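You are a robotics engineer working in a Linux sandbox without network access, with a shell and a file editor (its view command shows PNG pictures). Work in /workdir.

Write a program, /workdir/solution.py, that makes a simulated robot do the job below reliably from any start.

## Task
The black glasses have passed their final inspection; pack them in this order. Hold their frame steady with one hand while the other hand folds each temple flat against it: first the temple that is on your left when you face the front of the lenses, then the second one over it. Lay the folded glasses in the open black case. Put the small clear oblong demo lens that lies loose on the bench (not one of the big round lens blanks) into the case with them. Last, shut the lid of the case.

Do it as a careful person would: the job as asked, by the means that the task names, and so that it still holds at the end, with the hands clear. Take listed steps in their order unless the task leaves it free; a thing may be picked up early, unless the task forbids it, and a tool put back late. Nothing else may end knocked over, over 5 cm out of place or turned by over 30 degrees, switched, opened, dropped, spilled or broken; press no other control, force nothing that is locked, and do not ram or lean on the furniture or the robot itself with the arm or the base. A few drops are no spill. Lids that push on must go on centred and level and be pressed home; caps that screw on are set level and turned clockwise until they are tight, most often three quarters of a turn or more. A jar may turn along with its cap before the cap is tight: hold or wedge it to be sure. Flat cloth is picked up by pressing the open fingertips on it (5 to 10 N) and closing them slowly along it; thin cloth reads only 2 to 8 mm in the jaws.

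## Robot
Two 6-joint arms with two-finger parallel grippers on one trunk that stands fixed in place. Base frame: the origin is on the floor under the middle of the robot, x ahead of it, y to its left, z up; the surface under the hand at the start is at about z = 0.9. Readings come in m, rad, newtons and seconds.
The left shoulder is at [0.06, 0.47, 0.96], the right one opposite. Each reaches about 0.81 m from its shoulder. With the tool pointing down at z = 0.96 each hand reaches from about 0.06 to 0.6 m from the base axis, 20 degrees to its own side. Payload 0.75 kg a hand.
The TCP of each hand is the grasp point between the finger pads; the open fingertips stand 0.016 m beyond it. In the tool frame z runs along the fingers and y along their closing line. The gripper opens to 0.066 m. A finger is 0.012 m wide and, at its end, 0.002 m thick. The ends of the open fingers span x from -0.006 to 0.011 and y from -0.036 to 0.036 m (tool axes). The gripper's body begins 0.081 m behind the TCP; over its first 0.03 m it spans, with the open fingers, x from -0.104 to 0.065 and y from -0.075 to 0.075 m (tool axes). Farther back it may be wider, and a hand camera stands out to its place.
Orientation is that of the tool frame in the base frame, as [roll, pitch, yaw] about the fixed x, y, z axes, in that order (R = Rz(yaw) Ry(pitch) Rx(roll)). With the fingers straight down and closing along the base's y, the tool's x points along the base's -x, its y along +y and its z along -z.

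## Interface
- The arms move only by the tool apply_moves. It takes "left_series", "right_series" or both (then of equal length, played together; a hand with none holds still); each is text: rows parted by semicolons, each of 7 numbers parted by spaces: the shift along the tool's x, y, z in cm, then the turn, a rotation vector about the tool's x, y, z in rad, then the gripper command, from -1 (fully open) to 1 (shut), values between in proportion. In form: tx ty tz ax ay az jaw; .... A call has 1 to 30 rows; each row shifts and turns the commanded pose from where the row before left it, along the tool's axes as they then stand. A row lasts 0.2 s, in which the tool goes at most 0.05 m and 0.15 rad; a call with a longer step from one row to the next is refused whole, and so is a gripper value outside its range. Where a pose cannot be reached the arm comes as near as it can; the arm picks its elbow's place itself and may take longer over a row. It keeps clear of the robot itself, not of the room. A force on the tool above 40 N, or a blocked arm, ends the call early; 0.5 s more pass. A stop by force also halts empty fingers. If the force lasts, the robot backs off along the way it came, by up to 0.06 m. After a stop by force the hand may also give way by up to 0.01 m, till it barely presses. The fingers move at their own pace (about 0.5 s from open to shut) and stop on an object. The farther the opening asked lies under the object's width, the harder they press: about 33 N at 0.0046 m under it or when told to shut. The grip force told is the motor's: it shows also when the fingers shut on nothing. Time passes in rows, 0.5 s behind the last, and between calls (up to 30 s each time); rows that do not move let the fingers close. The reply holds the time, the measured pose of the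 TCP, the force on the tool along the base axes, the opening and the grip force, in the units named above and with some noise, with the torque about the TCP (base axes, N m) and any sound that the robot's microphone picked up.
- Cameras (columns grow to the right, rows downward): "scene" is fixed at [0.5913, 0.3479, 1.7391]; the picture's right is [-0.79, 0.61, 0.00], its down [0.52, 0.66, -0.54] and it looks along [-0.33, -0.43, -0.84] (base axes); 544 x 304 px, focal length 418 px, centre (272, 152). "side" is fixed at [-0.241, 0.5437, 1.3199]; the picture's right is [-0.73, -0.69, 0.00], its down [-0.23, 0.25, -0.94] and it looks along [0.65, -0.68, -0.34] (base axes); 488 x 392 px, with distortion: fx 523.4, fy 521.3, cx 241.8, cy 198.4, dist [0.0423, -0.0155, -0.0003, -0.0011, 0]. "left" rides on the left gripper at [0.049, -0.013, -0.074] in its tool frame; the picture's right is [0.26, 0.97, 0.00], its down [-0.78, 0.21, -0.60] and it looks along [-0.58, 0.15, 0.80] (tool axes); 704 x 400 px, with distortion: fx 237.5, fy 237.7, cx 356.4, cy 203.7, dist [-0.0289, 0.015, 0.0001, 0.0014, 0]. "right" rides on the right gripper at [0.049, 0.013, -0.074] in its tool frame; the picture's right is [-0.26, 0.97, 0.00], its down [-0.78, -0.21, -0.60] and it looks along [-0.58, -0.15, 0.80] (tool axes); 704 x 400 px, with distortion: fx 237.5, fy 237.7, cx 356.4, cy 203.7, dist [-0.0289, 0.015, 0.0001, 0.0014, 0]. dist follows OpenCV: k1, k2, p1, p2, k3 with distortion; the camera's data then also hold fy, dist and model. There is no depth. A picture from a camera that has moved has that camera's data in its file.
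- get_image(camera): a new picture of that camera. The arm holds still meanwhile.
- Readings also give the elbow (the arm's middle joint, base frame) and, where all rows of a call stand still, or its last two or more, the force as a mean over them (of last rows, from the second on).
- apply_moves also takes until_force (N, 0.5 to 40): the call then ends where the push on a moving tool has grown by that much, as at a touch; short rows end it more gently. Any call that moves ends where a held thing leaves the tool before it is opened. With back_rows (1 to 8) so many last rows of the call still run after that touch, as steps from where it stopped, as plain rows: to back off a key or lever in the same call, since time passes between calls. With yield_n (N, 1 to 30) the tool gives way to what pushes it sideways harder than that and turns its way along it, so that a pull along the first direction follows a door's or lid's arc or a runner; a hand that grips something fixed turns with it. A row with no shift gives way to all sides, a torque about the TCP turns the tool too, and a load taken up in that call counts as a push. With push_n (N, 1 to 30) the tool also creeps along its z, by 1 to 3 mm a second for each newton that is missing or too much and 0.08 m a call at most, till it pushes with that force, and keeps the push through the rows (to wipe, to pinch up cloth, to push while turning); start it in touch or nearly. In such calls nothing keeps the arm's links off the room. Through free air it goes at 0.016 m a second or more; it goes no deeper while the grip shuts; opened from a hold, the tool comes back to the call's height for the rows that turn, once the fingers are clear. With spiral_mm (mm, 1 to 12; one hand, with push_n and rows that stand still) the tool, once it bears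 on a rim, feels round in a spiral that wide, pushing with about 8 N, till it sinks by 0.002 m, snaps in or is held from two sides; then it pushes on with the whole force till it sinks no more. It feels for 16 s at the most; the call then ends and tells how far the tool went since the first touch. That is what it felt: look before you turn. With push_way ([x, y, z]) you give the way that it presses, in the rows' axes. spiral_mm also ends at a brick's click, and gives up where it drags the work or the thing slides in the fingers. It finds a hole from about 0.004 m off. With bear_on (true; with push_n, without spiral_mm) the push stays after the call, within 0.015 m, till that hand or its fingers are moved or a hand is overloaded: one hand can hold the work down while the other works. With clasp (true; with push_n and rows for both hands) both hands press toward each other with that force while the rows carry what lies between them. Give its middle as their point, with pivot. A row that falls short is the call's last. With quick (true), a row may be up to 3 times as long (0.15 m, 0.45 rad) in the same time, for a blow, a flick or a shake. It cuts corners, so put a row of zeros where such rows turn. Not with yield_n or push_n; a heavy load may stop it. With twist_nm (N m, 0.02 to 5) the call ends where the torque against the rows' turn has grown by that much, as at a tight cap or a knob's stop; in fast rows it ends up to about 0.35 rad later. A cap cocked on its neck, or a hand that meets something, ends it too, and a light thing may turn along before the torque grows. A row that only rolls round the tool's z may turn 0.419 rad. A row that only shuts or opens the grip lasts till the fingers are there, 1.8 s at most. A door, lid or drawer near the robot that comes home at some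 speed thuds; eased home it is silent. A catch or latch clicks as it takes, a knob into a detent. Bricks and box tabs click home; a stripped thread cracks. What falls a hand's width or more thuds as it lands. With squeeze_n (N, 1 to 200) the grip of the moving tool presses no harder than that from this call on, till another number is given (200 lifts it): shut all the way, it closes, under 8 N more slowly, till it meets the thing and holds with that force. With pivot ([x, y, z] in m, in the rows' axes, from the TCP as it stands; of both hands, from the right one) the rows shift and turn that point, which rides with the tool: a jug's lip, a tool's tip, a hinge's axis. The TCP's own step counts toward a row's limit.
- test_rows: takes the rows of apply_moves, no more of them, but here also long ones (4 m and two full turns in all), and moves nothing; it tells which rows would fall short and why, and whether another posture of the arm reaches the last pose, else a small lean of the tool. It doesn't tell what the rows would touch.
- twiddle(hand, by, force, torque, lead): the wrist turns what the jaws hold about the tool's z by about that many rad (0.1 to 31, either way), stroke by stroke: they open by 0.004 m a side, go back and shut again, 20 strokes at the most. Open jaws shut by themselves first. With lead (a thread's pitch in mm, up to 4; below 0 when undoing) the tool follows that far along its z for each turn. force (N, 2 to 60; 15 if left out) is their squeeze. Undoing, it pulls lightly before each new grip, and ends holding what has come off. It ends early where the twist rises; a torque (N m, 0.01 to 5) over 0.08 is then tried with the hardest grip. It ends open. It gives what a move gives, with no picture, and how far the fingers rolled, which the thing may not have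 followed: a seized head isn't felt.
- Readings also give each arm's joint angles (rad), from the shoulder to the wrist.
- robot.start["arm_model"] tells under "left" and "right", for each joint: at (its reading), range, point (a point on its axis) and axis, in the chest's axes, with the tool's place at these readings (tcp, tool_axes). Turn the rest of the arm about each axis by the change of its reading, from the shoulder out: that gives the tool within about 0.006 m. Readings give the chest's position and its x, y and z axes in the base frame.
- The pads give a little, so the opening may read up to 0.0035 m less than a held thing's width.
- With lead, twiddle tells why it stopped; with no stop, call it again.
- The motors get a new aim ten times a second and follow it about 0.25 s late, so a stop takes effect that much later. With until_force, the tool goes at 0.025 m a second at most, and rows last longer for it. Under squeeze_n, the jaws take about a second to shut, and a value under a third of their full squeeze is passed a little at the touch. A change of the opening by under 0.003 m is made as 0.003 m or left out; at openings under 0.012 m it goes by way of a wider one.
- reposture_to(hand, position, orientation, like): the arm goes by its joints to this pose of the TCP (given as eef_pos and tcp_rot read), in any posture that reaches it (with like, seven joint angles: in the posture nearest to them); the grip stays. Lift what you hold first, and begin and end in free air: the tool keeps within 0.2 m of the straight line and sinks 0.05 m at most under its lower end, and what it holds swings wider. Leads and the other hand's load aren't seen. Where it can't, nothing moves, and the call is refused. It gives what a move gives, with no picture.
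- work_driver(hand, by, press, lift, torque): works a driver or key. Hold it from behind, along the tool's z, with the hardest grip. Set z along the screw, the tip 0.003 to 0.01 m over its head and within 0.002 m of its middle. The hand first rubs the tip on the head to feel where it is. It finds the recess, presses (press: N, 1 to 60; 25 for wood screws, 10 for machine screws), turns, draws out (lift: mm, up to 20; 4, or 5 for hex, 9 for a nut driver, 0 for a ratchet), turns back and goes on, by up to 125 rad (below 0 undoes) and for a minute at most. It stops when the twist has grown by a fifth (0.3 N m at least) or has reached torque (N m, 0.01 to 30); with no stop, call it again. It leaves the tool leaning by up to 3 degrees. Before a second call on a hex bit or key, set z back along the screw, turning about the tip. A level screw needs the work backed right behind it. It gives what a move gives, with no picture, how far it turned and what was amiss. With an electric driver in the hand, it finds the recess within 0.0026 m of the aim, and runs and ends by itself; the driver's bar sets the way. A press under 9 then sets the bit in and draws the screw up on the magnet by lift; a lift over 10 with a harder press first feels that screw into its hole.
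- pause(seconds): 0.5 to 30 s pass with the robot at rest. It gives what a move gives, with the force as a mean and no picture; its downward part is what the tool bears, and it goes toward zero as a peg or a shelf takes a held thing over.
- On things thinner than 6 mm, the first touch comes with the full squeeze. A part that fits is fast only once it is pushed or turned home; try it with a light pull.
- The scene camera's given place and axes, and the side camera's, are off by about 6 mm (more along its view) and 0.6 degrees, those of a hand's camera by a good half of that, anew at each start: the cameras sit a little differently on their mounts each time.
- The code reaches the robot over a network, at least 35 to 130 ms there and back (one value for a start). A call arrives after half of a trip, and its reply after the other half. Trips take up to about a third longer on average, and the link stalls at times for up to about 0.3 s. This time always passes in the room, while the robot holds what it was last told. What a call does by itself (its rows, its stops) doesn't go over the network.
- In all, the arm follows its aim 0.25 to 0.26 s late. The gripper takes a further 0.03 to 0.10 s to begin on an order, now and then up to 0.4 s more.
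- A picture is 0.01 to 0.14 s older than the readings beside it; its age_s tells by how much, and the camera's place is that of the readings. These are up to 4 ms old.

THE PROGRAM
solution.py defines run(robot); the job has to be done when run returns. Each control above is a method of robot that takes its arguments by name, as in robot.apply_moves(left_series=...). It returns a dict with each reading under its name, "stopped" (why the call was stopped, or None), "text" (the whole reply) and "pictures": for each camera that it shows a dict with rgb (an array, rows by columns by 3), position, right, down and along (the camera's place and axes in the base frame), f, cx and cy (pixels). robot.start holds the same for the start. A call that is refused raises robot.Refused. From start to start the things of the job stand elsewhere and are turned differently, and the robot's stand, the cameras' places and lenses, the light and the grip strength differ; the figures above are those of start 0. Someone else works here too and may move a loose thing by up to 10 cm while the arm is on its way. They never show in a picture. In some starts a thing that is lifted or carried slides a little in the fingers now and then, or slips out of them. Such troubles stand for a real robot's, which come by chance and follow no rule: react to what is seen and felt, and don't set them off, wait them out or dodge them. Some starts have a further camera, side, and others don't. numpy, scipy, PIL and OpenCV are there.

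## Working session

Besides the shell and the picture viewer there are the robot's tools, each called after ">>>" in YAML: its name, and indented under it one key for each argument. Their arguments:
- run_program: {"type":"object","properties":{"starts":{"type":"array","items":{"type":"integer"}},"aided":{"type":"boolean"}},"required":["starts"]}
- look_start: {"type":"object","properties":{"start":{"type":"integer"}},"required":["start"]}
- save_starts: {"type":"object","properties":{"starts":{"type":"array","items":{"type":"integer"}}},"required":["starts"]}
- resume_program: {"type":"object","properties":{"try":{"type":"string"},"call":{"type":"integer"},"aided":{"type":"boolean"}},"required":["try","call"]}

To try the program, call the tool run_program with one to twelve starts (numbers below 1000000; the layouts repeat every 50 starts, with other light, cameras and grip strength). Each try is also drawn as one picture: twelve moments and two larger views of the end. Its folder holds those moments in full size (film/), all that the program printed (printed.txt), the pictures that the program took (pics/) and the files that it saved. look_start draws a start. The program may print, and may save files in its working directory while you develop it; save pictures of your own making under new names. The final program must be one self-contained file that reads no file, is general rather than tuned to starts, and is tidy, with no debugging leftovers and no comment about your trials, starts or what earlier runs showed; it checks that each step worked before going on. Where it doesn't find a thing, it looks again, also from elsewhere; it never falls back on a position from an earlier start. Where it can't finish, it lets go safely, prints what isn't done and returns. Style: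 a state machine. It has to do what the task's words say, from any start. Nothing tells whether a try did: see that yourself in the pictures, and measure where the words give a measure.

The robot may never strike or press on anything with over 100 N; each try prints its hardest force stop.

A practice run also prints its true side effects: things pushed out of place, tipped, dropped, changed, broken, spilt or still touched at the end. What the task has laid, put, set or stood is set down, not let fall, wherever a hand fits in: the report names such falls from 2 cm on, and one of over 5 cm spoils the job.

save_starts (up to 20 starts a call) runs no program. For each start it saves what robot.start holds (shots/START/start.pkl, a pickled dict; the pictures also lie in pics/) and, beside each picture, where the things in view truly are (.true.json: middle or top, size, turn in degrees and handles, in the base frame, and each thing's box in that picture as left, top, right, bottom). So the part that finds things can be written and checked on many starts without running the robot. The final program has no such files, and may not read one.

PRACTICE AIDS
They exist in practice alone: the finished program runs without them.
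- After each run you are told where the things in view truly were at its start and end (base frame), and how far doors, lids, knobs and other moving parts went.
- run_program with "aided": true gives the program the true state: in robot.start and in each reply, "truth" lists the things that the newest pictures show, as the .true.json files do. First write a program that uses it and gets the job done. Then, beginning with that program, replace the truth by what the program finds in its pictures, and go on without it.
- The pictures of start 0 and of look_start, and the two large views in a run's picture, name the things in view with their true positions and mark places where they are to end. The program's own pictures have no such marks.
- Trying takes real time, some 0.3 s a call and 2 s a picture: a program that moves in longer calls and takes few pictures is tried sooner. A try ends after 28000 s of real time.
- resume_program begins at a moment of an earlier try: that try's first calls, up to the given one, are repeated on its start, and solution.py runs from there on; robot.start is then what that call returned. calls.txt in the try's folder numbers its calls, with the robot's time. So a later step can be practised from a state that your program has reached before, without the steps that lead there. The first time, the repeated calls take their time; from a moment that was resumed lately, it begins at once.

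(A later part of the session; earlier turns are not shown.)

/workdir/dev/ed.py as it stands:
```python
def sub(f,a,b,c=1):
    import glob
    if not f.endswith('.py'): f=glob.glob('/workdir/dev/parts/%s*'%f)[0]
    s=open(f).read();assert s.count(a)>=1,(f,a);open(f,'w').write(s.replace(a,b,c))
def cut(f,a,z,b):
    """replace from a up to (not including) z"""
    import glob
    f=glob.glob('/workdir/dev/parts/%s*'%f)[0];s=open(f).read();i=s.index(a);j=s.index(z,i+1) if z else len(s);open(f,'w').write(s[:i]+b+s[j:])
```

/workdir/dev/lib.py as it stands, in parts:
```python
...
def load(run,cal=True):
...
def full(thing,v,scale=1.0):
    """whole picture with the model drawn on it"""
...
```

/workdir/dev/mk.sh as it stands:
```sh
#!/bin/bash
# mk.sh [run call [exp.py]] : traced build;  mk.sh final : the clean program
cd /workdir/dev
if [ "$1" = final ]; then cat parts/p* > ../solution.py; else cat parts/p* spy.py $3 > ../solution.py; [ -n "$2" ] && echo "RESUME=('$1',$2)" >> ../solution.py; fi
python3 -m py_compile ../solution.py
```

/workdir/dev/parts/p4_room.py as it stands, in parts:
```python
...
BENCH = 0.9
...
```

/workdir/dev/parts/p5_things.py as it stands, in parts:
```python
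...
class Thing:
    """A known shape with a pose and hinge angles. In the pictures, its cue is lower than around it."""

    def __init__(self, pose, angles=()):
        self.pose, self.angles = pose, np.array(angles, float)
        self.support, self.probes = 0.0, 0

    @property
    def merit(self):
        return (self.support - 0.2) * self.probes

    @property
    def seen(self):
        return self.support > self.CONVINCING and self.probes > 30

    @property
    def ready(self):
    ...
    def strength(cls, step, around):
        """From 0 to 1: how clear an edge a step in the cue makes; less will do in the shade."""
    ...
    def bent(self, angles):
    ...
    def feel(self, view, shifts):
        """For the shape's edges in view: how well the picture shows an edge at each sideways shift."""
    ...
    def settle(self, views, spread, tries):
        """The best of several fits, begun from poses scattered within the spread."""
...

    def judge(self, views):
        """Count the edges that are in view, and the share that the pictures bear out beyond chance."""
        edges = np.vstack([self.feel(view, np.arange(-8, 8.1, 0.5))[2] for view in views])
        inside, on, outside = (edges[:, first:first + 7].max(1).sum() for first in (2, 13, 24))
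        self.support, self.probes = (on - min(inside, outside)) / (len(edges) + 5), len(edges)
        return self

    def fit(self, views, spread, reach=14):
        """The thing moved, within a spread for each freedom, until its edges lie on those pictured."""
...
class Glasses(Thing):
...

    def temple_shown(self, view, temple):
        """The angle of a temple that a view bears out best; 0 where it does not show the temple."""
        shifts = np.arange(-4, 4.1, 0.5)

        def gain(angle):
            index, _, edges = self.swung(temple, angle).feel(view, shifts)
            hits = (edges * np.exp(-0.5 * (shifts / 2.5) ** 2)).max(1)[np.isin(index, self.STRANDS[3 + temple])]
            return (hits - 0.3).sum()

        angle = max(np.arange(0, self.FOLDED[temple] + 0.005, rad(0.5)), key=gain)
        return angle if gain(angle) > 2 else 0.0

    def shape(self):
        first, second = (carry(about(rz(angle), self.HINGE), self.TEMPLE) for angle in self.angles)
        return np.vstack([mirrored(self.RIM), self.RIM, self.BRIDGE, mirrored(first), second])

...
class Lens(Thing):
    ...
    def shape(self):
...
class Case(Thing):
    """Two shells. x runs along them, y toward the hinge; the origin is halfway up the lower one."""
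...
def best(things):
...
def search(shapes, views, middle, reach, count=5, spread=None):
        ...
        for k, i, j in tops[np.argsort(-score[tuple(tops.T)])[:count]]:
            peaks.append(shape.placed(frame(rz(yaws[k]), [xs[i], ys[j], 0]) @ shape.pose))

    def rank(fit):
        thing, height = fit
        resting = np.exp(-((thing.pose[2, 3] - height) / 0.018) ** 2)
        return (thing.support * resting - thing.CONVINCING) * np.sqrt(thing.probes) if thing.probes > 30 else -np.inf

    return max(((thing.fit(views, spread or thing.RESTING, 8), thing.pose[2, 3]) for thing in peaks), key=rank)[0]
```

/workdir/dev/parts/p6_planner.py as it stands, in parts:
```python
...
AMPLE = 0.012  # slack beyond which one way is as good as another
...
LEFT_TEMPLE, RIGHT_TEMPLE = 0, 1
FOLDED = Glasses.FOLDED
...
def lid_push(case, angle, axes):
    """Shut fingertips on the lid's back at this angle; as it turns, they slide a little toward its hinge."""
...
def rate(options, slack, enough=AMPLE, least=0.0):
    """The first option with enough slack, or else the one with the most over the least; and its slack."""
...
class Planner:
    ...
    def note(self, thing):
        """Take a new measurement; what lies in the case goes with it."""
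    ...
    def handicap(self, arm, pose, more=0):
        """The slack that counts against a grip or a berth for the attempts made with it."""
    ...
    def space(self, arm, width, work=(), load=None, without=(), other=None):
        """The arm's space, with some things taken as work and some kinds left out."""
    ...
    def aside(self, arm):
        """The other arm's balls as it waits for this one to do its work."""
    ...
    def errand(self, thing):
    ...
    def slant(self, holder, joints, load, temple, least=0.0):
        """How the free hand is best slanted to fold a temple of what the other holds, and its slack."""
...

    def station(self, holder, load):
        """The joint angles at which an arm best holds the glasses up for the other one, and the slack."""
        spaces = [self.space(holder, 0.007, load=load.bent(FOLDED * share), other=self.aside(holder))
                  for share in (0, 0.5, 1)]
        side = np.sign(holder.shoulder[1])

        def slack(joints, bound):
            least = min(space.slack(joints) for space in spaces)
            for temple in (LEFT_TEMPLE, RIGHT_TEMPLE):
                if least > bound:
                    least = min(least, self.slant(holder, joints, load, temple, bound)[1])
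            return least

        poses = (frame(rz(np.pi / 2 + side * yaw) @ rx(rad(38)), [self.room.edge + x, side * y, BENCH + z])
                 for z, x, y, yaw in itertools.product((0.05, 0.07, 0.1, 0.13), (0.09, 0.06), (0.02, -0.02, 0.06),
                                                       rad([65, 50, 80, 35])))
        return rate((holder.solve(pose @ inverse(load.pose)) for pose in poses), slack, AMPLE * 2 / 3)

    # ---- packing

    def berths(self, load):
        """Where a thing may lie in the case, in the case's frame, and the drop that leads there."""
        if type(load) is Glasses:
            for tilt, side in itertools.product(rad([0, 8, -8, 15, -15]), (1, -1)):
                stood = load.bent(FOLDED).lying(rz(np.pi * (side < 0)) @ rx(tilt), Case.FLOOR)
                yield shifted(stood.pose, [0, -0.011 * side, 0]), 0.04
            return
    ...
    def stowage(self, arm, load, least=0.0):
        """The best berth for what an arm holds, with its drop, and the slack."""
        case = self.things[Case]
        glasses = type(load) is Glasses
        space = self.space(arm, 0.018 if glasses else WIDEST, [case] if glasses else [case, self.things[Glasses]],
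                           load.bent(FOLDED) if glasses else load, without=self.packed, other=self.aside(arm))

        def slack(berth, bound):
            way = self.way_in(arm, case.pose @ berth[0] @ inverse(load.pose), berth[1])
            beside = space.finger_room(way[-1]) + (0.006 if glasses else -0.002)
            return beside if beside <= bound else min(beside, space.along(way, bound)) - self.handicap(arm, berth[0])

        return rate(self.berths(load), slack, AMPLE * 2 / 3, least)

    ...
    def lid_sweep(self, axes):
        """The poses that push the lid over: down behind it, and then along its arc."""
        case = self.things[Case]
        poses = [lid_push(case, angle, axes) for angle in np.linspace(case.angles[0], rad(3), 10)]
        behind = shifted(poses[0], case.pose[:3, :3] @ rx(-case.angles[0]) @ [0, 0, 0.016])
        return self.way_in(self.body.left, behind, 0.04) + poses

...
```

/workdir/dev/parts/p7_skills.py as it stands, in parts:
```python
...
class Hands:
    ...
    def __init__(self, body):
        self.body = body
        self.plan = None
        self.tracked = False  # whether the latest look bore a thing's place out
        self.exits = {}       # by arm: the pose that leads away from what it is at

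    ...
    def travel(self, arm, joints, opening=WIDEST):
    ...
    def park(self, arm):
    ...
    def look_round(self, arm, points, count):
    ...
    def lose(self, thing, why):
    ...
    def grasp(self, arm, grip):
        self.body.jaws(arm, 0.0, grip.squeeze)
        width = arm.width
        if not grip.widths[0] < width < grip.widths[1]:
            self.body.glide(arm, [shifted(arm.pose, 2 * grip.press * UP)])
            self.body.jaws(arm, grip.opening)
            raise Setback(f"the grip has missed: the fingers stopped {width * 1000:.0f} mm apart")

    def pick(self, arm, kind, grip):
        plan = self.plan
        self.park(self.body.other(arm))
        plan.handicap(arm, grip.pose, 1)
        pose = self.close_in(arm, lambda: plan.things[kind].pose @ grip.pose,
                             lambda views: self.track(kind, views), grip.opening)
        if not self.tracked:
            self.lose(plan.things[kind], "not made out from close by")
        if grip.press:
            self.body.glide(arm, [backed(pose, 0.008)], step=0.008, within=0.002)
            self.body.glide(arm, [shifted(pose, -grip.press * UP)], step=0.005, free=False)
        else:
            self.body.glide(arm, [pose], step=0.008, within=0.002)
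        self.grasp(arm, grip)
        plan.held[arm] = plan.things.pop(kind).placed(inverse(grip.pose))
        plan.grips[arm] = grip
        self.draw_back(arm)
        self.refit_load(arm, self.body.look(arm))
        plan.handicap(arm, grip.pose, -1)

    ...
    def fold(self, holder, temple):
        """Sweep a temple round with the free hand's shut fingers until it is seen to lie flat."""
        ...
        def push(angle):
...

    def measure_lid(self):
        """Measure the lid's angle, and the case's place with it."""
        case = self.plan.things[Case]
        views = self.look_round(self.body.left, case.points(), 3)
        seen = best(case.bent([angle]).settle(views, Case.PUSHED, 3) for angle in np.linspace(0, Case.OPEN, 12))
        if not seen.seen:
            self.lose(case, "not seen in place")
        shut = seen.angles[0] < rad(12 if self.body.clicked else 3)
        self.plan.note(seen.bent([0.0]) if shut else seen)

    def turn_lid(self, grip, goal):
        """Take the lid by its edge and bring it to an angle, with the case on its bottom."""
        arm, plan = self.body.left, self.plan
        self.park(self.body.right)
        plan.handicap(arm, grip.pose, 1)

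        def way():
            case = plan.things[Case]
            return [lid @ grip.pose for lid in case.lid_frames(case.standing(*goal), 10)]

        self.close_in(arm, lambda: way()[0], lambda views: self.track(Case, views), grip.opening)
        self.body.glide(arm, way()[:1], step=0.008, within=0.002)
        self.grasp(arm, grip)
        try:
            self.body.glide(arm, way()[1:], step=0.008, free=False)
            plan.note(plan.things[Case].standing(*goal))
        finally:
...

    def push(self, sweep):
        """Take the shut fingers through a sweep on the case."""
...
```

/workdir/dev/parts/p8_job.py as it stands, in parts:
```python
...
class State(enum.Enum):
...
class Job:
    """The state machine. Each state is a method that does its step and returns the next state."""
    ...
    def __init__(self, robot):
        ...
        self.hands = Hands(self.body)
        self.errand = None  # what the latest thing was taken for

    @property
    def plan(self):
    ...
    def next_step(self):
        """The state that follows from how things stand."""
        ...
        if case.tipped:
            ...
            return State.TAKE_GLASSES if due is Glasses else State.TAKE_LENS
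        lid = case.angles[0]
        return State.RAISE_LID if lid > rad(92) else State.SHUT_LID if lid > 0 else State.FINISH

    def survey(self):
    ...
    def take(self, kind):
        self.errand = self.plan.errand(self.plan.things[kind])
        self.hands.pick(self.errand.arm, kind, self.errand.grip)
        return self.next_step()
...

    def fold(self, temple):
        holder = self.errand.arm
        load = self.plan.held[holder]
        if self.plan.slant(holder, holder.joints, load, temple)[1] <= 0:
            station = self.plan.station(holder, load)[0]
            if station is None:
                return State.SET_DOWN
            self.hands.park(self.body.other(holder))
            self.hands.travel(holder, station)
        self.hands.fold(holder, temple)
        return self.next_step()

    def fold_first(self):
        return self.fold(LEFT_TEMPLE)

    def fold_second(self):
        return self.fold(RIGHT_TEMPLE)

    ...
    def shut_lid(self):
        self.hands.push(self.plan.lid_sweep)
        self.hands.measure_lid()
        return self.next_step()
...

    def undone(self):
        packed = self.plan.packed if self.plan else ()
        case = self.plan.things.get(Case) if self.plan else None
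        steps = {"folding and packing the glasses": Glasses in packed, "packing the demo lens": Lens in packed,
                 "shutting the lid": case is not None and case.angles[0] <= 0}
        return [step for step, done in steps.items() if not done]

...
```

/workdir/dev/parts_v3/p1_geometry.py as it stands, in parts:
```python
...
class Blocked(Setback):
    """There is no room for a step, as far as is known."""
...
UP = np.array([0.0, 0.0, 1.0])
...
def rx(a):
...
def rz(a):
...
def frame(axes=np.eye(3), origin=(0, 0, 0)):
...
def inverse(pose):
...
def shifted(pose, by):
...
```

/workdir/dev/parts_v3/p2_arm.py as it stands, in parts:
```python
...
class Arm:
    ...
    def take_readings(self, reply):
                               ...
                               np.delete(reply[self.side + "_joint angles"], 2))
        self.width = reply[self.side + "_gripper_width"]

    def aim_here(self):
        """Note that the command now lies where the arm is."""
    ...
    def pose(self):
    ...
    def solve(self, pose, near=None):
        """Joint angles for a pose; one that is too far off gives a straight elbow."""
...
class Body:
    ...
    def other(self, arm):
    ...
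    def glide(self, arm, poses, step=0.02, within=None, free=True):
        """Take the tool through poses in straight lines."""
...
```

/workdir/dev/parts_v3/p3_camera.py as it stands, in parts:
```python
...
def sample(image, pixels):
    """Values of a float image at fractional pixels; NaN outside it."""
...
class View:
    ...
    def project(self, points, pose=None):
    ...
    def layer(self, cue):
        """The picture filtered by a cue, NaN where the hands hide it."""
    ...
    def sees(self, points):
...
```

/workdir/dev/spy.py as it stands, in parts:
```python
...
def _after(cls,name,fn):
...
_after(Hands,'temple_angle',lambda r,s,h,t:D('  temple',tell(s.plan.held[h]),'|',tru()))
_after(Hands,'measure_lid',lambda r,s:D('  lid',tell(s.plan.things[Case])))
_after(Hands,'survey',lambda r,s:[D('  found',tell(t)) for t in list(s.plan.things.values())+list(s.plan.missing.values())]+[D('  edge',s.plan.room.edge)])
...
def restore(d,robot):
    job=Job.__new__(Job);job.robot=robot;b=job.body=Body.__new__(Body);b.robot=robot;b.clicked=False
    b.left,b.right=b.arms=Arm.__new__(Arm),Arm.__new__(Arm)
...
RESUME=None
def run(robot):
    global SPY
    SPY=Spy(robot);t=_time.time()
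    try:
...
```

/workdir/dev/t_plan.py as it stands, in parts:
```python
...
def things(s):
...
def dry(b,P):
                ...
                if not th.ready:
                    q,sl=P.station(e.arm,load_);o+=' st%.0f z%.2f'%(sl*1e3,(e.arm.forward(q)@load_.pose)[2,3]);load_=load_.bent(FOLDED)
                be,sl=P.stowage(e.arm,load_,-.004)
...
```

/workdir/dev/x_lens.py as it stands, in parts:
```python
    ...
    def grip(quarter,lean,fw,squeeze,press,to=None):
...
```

```bash
cd /workdir/dev; python3 - <<'E'
from ed import *
cut('p5','    def temple_shown(self','    def shape(self):\n        first','''    def darkness(self, view):
        """For each point: how clearly its wire stands out from both sides; NaN where that is not in view."""
        points = self.points()
        pixels = view.project(points)
        index, normal, half = self.edges(view, pixels)

        def mean(offsets):
            return sample(view.layer(self.cue), pixels[index, None] + normal[:, None] * offsets[..., None]).mean(1)

        inside, beside = mean(half[:, None] * np.linspace(-0.6, 0.6, 5)), mean(1.3 * half[:, None] + [2, 3, 4])
        sides = np.where(view.sees(points[index]), self.strength(np.maximum(beside - inside, 0), beside), np.nan)
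        least = np.full(len(points), np.nan)
        np.fmin.at(least, index, sides)
        return least

    def temple_shown(self, view, temple):
        """The angle of a temple that a view bears out best; 0 where it does not show the temple."""
        shifts, strand = np.arange(-4, 4.1, 0.5), self.STRANDS[3 + temple]

        def gain(angle):
            swung = self.swung(temple, angle)
            index, _, edges = swung.feel(view, shifts)
            sharp = (edges * np.exp(-0.5 * (shifts / 2.5) ** 2)).max(1)[np.isin(index, strand)]
            return (sharp - 0.3).sum() / 2 + np.nansum(swung.darkness(view)[strand] - 0.3)

        angle = max(np.arange(0, self.FOLDED[temple] + 0.005, rad(0.5)), key=gain)
        return angle if gain(angle) > 2.5 else 0.0

''')
sub('p5','''    def judge(self, views):''','''    def weighed(self, views):
        """The best of this fit and of those that it could be mistaken for."""
        return self

    def judge(self, views):''')
sub('p5','''    @property
    def tipped(self):''','''    def weighed(self, views):
        """The lower shell looks alike from both ends, and by itself it looks like a shut case."""
        ways = [Case(self.pose @ frame(rz(spin)), [angle]).judge(views)
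                for spin, angle in itertools.product((0, np.pi), np.linspace(0, self.OPEN, 47))]
        ways.sort(key=lambda way: -way.merit)
        return best([self] + [way.fit(views, self.RESTING, 8) for way in ways[:5]])

    @property
    def tipped(self):''')
sub('p5','''    return max(((thing.fit(views, spread or thing.RESTING, 8), thing.pose[2, 3]) for thing in peaks), key=rank)[0]''',
'''    fits = [(thing.fit(views, spread or thing.RESTING, 8), thing.pose[2, 3]) for thing in peaks]
    return max(fits, key=rank)[0].weighed(views)''')
cut('p7','    def measure_lid(self):','    def turn_lid','''    def measure_lid(self, pushed=False):
        """Measure the lid's angle, and the case's place with it."""
        case = self.plan.things[Case]
        views = self.look_round(self.body.left, case.points(), 3)
        if not views:
            raise Blocked("there is no clear view of the case")
        seen = best(case.bent([angle]).settle(views, Case.PUSHED, 4) for angle in np.linspace(0, Case.OPEN, 12))
        seen = seen.weighed(views)
        if not seen.seen:
            self.lose(case, "not seen in place")
        self.shut = pushed and seen.angles[0] < rad(12 if self.body.clicked else 3)
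        self.plan.note(seen.bent([0.0]) if self.shut else seen)

''')
sub('p7','''        self.exits = {}       # by arm''','''        self.shut = False     # whether the lid has been pushed home and seen to be down
        self.exits = {}       # by arm''')
sub('p8','''        lid = case.angles[0]
        return State.RAISE_LID if lid > rad(92) else State.SHUT_LID if lid > 0 else State.FINISH
''','''        if self.hands.shut:
            return State.FINISH
        return State.RAISE_LID if case.angles[0] > rad(92) else State.SHUT_LID
''')
sub('p8','''        self.hands.push(self.plan.lid_sweep)
        self.hands.measure_lid()''','''        self.hands.push(self.plan.lid_sweep)
        self.hands.measure_lid(pushed=True)''')
cut('p8','    def undone(self):','\n\ndef run(','''    def undone(self):
        packed = self.plan.packed if self.plan else ()
        steps = {"folding and packing the glasses": Glasses in packed, "packing the demo lens": Lens in packed,
                 "shutting the lid": self.hands.shut}
        return [step for step, done in steps.items() if not done]
''')
sub('p6','np.linspace(case.angles[0], rad(3), 10)]\n        behind = shifted(poses[0], case.pose[:3, :3] @ rx(-case.angles[0]) @ [0, 0, 0.016])',
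 'np.linspace(start, rad(3), 10)]\n        behind = shifted(poses[0], case.pose[:3, :3] @ rx(-start) @ [0, 0, 0.016])')
sub('p6','''        case = self.things[Case]
        poses = [lid_push(''','''        case = self.things[Case]
        start = max(case.angles[0], rad(10))
        poses = [lid_push(''')
# another station after a fold that went wrong
cut('p6','    def station(self, holder, load):','    # ---- packing','''    def station(self, holder, load):
        """The pose at which an arm best holds the glasses up for the other one, and the slack."""
        spaces = [self.space(holder, 0.007, load=load.bent(FOLDED * share), other=self.aside(holder))
                  for share in (0, 0.5, 1)]
        side = np.sign(holder.shoulder[1])

        def slack(pose, bound):
            joints = holder.solve(pose @ inverse(load.pose))
            least = min(space.slack(joints) for space in spaces)
            for temple in (LEFT_TEMPLE, RIGHT_TEMPLE):
                if least > bound:
                    least = min(least, self.slant(holder, joints, load, temple, bound)[1])
            return least - self.handicap(holder, pose)

        poses = (frame(rz(np.pi / 2 + side * yaw) @ rx(rad(38)), [self.room.edge + x, side * y, BENCH + z])
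                 for z, x, y, yaw in itertools.product((0.05, 0.07, 0.1, 0.13), (0.09, 0.06), (0.02, -0.02, 0.06),
                                                       rad([65, 50, 80, 35])))
        return rate(poses, slack, AMPLE * 2 / 3)

''')
cut('p8','    def fold(self, temple):','    def fold_first','''    def fold(self, temple):
        """Fold a temple where the last one went well, or else at a new station."""
        holder, plan = self.errand.arm, self.plan
        station, self.station = self.station, None
        if station is None:
            station = plan.station(holder, plan.held[holder])[0]
            if station is None:
                return State.SET_DOWN
            self.hands.park(self.body.other(holder))
            self.hands.travel(holder, holder.solve(station @ inverse(plan.held[holder].pose)))
        plan.handicap(holder, station, 1)
        self.hands.fold(holder, temple)
        plan.handicap(holder, station, -1)
        self.station = station
        return self.next_step()

''')
sub('p8','''        self.errand = None  # what the latest thing was taken for
''','''        self.errand = None   # what the latest thing was taken for
        self.station = None  # where the glasses are being held for folding
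''')
sub('p8','''        self.errand = self.plan.errand(self.plan.things[kind])
''','''        self.errand, self.station = self.plan.errand(self.plan.things[kind]), None
''')
sub('spy.py',"job=Job.__new__(Job);","job=Job.__new__(Job);job.station=None;")
sub('spy.py',"_after(Hands,'measure_lid',lambda r,s:","_after(Hands,'measure_lid',lambda r,s,**k:")
sub('t_plan.py',"q,sl=P.station(e.arm,load_);","q,sl=P.station(e.arm,load_);q=e.arm.solve(q@inverse(load_.pose));")
E
cat t_grips.py; python3 t_grips.py 022 | tail -60
```

```text
from lib import *
for run in sorted(glob.glob('/workdir/runs/0[12]*')):
    if not os.path.exists(run+'/log.pkl') or (sys.argv[1:] and os.path.basename(run)<sys.argv[1]): continue
    L=pickle.load(open(run+'/log.pkl','rb'));S=sorted(glob.glob(run+'/state_*.pkl'),key=lambda f:int(f.split('_')[-1][:-4]))
    if not S: continue
    d=pickle.load(open(S[-1],'rb'));log=L['log']
    for i,(n,name,k,r,T) in enumerate(log):
        if k.get('squeeze_n')==14 and log[i-1][2].get('squeeze_n')!=14 and 'demo lens' in T:
            side='left' if 'left_series' in k else 'right';arm=Arm.__new__(Arm);arm.__dict__.update(d['arms'][side=='right'])
            arm.take_readings(log[i-1][3]);P=arm.pose;t0=log[i-1][4]['demo lens'];t1=log[min(i+1,len(log)-1)][4]['demo lens']
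            f=[f for f in L['fits'] if f[0]<n and f[2]=='Lens' and f[1]=='track'][-1];tips=carry(P,TIPS)-f[3][:3,3]
            arm.take_readings(r);t2=carry(arm.pose,TIPS)-f[3][:3,3]
            fw=unit(np.cross(P[:3,1],UP));fw*=np.sign(fw@P[:3,2]+1e-9);mv=(np.array(t1['centre'])-t0['centre'])*1e3
            print(os.path.basename(run),n,side,'lean %2.0f'%deg(np.arccos(-P[2,2])),'cam %s'%('up' if P[2,0]>0 else 'dn'),'along' if abs(P[:3,1]@f[3][:3,0])>.7 else 'cross','tips fw %.1f>%.1f side %.1f z %.1f'%(tips@fw*1e3,t2@fw*1e3,tips@P[:3,1]*1e3,tips[2]*1e3),'Fz',log[i-1][3][side+'_force'][2],'w %.1f'%(r[side+'_gripper_width']*1e3),'moved fw %.0f'%(mv@fw))
022_start36 127 left lean 19 cam up along tips fw -1.8>0.1 side -1.1 z 0.5 Fz 12.5 w 50.8 moved fw 2
022_start5 116 right lean 10 cam dn cross tips fw -0.1>0.7 side -1.3 z -0.1 Fz 20.7 w 31.0 moved fw 1
022_start5 138 left lean 31 cam dn along tips fw -0.2>3.6 side -0.9 z 2.3 Fz 7.0 w 0.0 moved fw 20
022_start5 165 right lean 10 cam dn cross tips fw -0.1>0.3 side 1.4 z -0.1 Fz 17.8 w 31.0 moved fw 1
022_start5 186 left lean 31 cam dn along tips fw 1.3>4.1 side -0.8 z 2.5 Fz 3.6 w 0.0 moved fw 22
022_start5 205 right lean 10 cam up along tips fw -0.5>0.4 side 0.4 z 0.1 Fz 17.8 w 51.0 moved fw 3
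022_start5 229 left lean 29 cam dn along tips fw -1.7>-1.4 side 0.3 z 1.3 Fz 16.0 w 47.5 moved fw 4
022_start5 245 left lean 29 cam up along tips fw -3.1>-2.1 side 0.1 z 1.5 Fz 2.8 w 0.0 moved fw 9
022_start5 261 right lean 29 cam up along tips fw 0.4>2.8 side -0.0 z 1.8 Fz 5.9 w 51.0 moved fw 2
022_start5 283 left lean 30 cam up along tips fw -0.8>0.9 side 1.2 z 1.1 Fz 7.2 w 51.0 moved fw 2
022_start6 105 right lean 20 cam up cross tips fw -1.0>1.9 side -0.7 z 1.2 Fz 14.2 w 26.9 moved fw 18
022_start6 127 right lean 30 cam up cross tips fw 0.5>1.6 side -0.8 z 1.7 Fz 6.0 w 31.1 moved fw 0
022_start6 150 left lean  1 cam up along tips fw -0.8>-1.4 side -1.5 z -1.7 Fz -1.2 w 51.2 moved fw -1
022_start7 92 right lean  1 cam up along tips fw -1.0>0.1 side 1.3 z -1.3 Fz 21.4 w 51.0 moved fw 1
022_start7 115 left lean  1 cam up along tips fw -0.6>-1.1 side -0.1 z -2.1 Fz 15.6 w 51.0 moved fw -1
022_start8 94 right lean  0 cam dn cross tips fw -0.8>-0.9 side -0.1 z -1.5 Fz 15.6 w 31.3 moved fw -0
022_start8 121 left lean  1 cam dn along tips fw 0.1>-0.2 side -0.3 z -2.8 Fz 16.7 w 51.3 moved fw 0
022_start9 98 right lean 20 cam dn along tips fw -0.9>0.8 side 0.1 z 0.7 Fz 12.2 w 0.0 moved fw 14
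022_start9 117 right lean  0 cam dn cross tips fw -2.1>-2.1 side 0.7 z -1.0 Fz 14.4 w 31.1 moved fw 0
022_start9 146 left lean 10 cam dn along tips fw 0.1>0.6 side 2.2 z -0.8 Fz 13.2 w 51.0 moved fw -6
024_start11 134 right lean 30 cam up along tips fw 6.3>8.2 side -0.4 z 1.5 Fz 12.1 w 50.8 moved fw 0
024_start11 157 left lean 10 cam up along tips fw 4.7>5.5 side -0.6 z -0.5 Fz 6.9 w 51.0 moved fw -0
024_start13 108 right lean  1 cam dn cross tips fw -0.1>0.1 side 0.2 z -0.4 Fz 22.5 w 31.2 moved fw -1
024_start13 133 left lean  1 cam up along tips fw 0.6>-0.5 side -1.7 z -1.4 Fz 17.7 w 51.2 moved fw -1
024_start14 108 right lean 30 cam up along tips fw 8.1>10.1 side -1.5 z 0.7 Fz 19.3 w 51.2 moved fw 1
024_start14 131 left lean  1 cam up along tips fw 0.3>0.9 side 1.1 z -1.5 Fz 10.0 w 51.2 moved fw 1
024_start15 92 right lean 11 cam up cross tips fw 4.5>4.9 side -0.7 z -0.7 Fz 15.5 w 31.3 moved fw -0
024_start15 113 left lean  0 cam up along tips fw -1.0>-0.6 side -1.4 z -1.4 Fz 19.0 w 51.1 moved fw 0
024_start16 97 right lean 20 cam dn cross tips fw 6.8>8.7 side 1.4 z 1.1 Fz 14.4 w 31.1 moved fw 1
024_start16 123 left lean 10 cam dn along tips fw 4.3>5.7 side -0.9 z -0.6 Fz 2.4 w 51.2 moved fw 1
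024_start17 97 right lean 20 cam up along tips fw 6.8>9.2 side -1.8 z 1.5 Fz 26.2 w 51.1 moved fw 2
024_start18 95 right lean 21 cam dn cross tips fw 9.5>10.4 side 1.1 z 1.0 Fz 15.0 w 31.0 moved fw 0
024_start18 122 left lean 21 cam up along tips fw 10.1>11.9 side 1.0 z 0.2 Fz 1.8 w 0.0 moved fw -12
024_start18 132 left lean 11 cam up along tips fw 3.1>4.2 side 0.2 z -1.1 Fz 17.1 w 51.2 moved fw 1
024_start18 162 left lean 10 cam up along tips fw 4.3>5.3 side -1.6 z -1.2 Fz 15.6 w 50.8 moved fw 1
024_start19 99 right lean  1 cam dn cross tips fw 0.2>0.3 side 1.2 z -1.7 Fz 17.7 w 31.2 moved fw 0
024_start19 125 left lean 10 cam dn along tips fw 5.7>6.6 side 2.1 z -0.8 Fz 15.9 w 51.0 moved fw -3
024_start20 122 right lean  1 cam dn cross tips fw 0.1>-1.3 side 2.0 z -1.9 Fz 16.9 w 31.2 moved fw -1
024_start20 145 left lean  0 cam up along tips fw -1.4>-1.6 side -0.8 z -1.6 Fz 12.6 w 51.2 moved fw 1
024_start21 90 right lean 31 cam up cross tips fw 9.1>11.5 side -0.8 z 2.0 Fz 8.2 w 30.8 moved fw 0
024_start21 113 left lean 10 cam up along tips fw 3.6>4.3 side -0.8 z -0.3 Fz 17.0 w 51.1 moved fw 1
025_start22 90 right lean 10 cam dn along tips fw 3.8>5.9 side 0.3 z 0.8 Fz 22.5 w 51.1 moved fw 1
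025_start22 120 left lean 10 cam up along tips fw 2.5>2.9 side 1.7 z -0.3 Fz 12.8 w 51.1 moved fw 1
025_start23 114 right lean  1 cam up along tips fw -0.1>1.0 side -0.0 z -2.1 Fz 14.1 w 51.0 moved fw 0
025_start23 138 left lean  1 cam dn along tips fw 0.5>0.6 side 0.1 z -1.0 Fz 9.3 w 51.2 moved fw 1
025_start25 94 right lean  1 cam dn cross tips fw -1.0>0.8 side -1.3 z -1.2 Fz 18.2 w 31.3 moved fw 1
025_start25 128 left lean 21 cam up along tips fw 8.2>8.4 side 0.8 z 0.9 Fz 15.3 w 51.0 moved fw -0
025_start26 129 right lean  1 cam up cross tips fw -0.8>1.3 side -1.2 z -1.5 Fz 19.8 w 31.2 moved fw 1
025_start26 155 left lean  0 cam up along tips fw 1.1>2.0 side 1.6 z 0.3 Fz 2.0 w 0.0 moved fw -1
025_start26 167 right lean 20 cam up along tips fw 7.0>7.6 side -0.2 z 0.5 Fz 16.1 w 50.6 moved fw 1
025_start26 202 left lean  9 cam dn along tips fw 3.6>3.6 side 0.4 z -0.9 Fz 16.6 w 51.1 moved fw 1
025_start27 109 right lean 31 cam up cross tips fw 7.2>8.4 side -0.3 z 1.0 Fz 9.9 w 31.0 moved fw 1
025_start27 132 left lean 21 cam dn along tips fw 7.6>9.0 side 0.1 z 1.2 Fz 10.7 w 50.9 moved fw 1
025_start28 89 right lean  0 cam dn cross tips fw -0.7>-1.2 side 0.5 z -1.2 Fz 20.5 w 31.3 moved fw -1
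025_start28 123 left lean 30 cam dn along tips fw 8.5>10.2 side -1.3 z 2.3 Fz -0.8 w 50.8 moved fw 1
025_start28 144 left lean 30 cam up along tips fw 7.2>8.9 side 0.1 z 0.4 Fz 17.6 w 51.0 moved fw 1
025_start29 119 right lean  1 cam up along tips fw 0.1>0.8 side 0.0 z -1.3 Fz 19.1 w 51.2 moved fw 1
025_start29 142 left lean 10 cam dn along tips fw 3.7>4.5 side -1.2 z -0.9 Fz 10.8 w 51.2 moved fw -2
025_start30 94 right lean  1 cam dn cross tips fw -0.8>-0.2 side 1.5 z -1.0 Fz 18.3 w 31.1 moved fw 1
025_start30 121 left lean 10 cam dn along tips fw 3.7>5.1 side 0.6 z -0.5 Fz 11.7 w 51.0 moved fw -1
```

```bash
cd /workdir/dev; python3 - <<'E'
from ed import *
sub('p2','''        self.width = reply[self.side + "_gripper_width"]
''','''        self.width = reply[self.side + "_gripper_width"]
        self.upthrust = reply[self.side + "_force"][2]
''')
sub('p7','''            self.body.glide(arm, [shifted(pose, -grip.press * UP)], step=0.005, free=False)
        else:''','''            for press in grip.press * np.array([1, 1.7, 2.4]):
                self.body.glide(arm, [shifted(pose, -press * UP)], step=0.005, free=False)
                if arm.upthrust > 6:
                    break
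        else:''')
sub('p7','''            self.body.glide(arm, [shifted(arm.pose, 2 * grip.press * UP)])
''','''            self.body.glide(arm, [shifted(arm.pose, 2 * grip.press * UP)])
''')
E
./mk.sh
```

```text
(no output)
```

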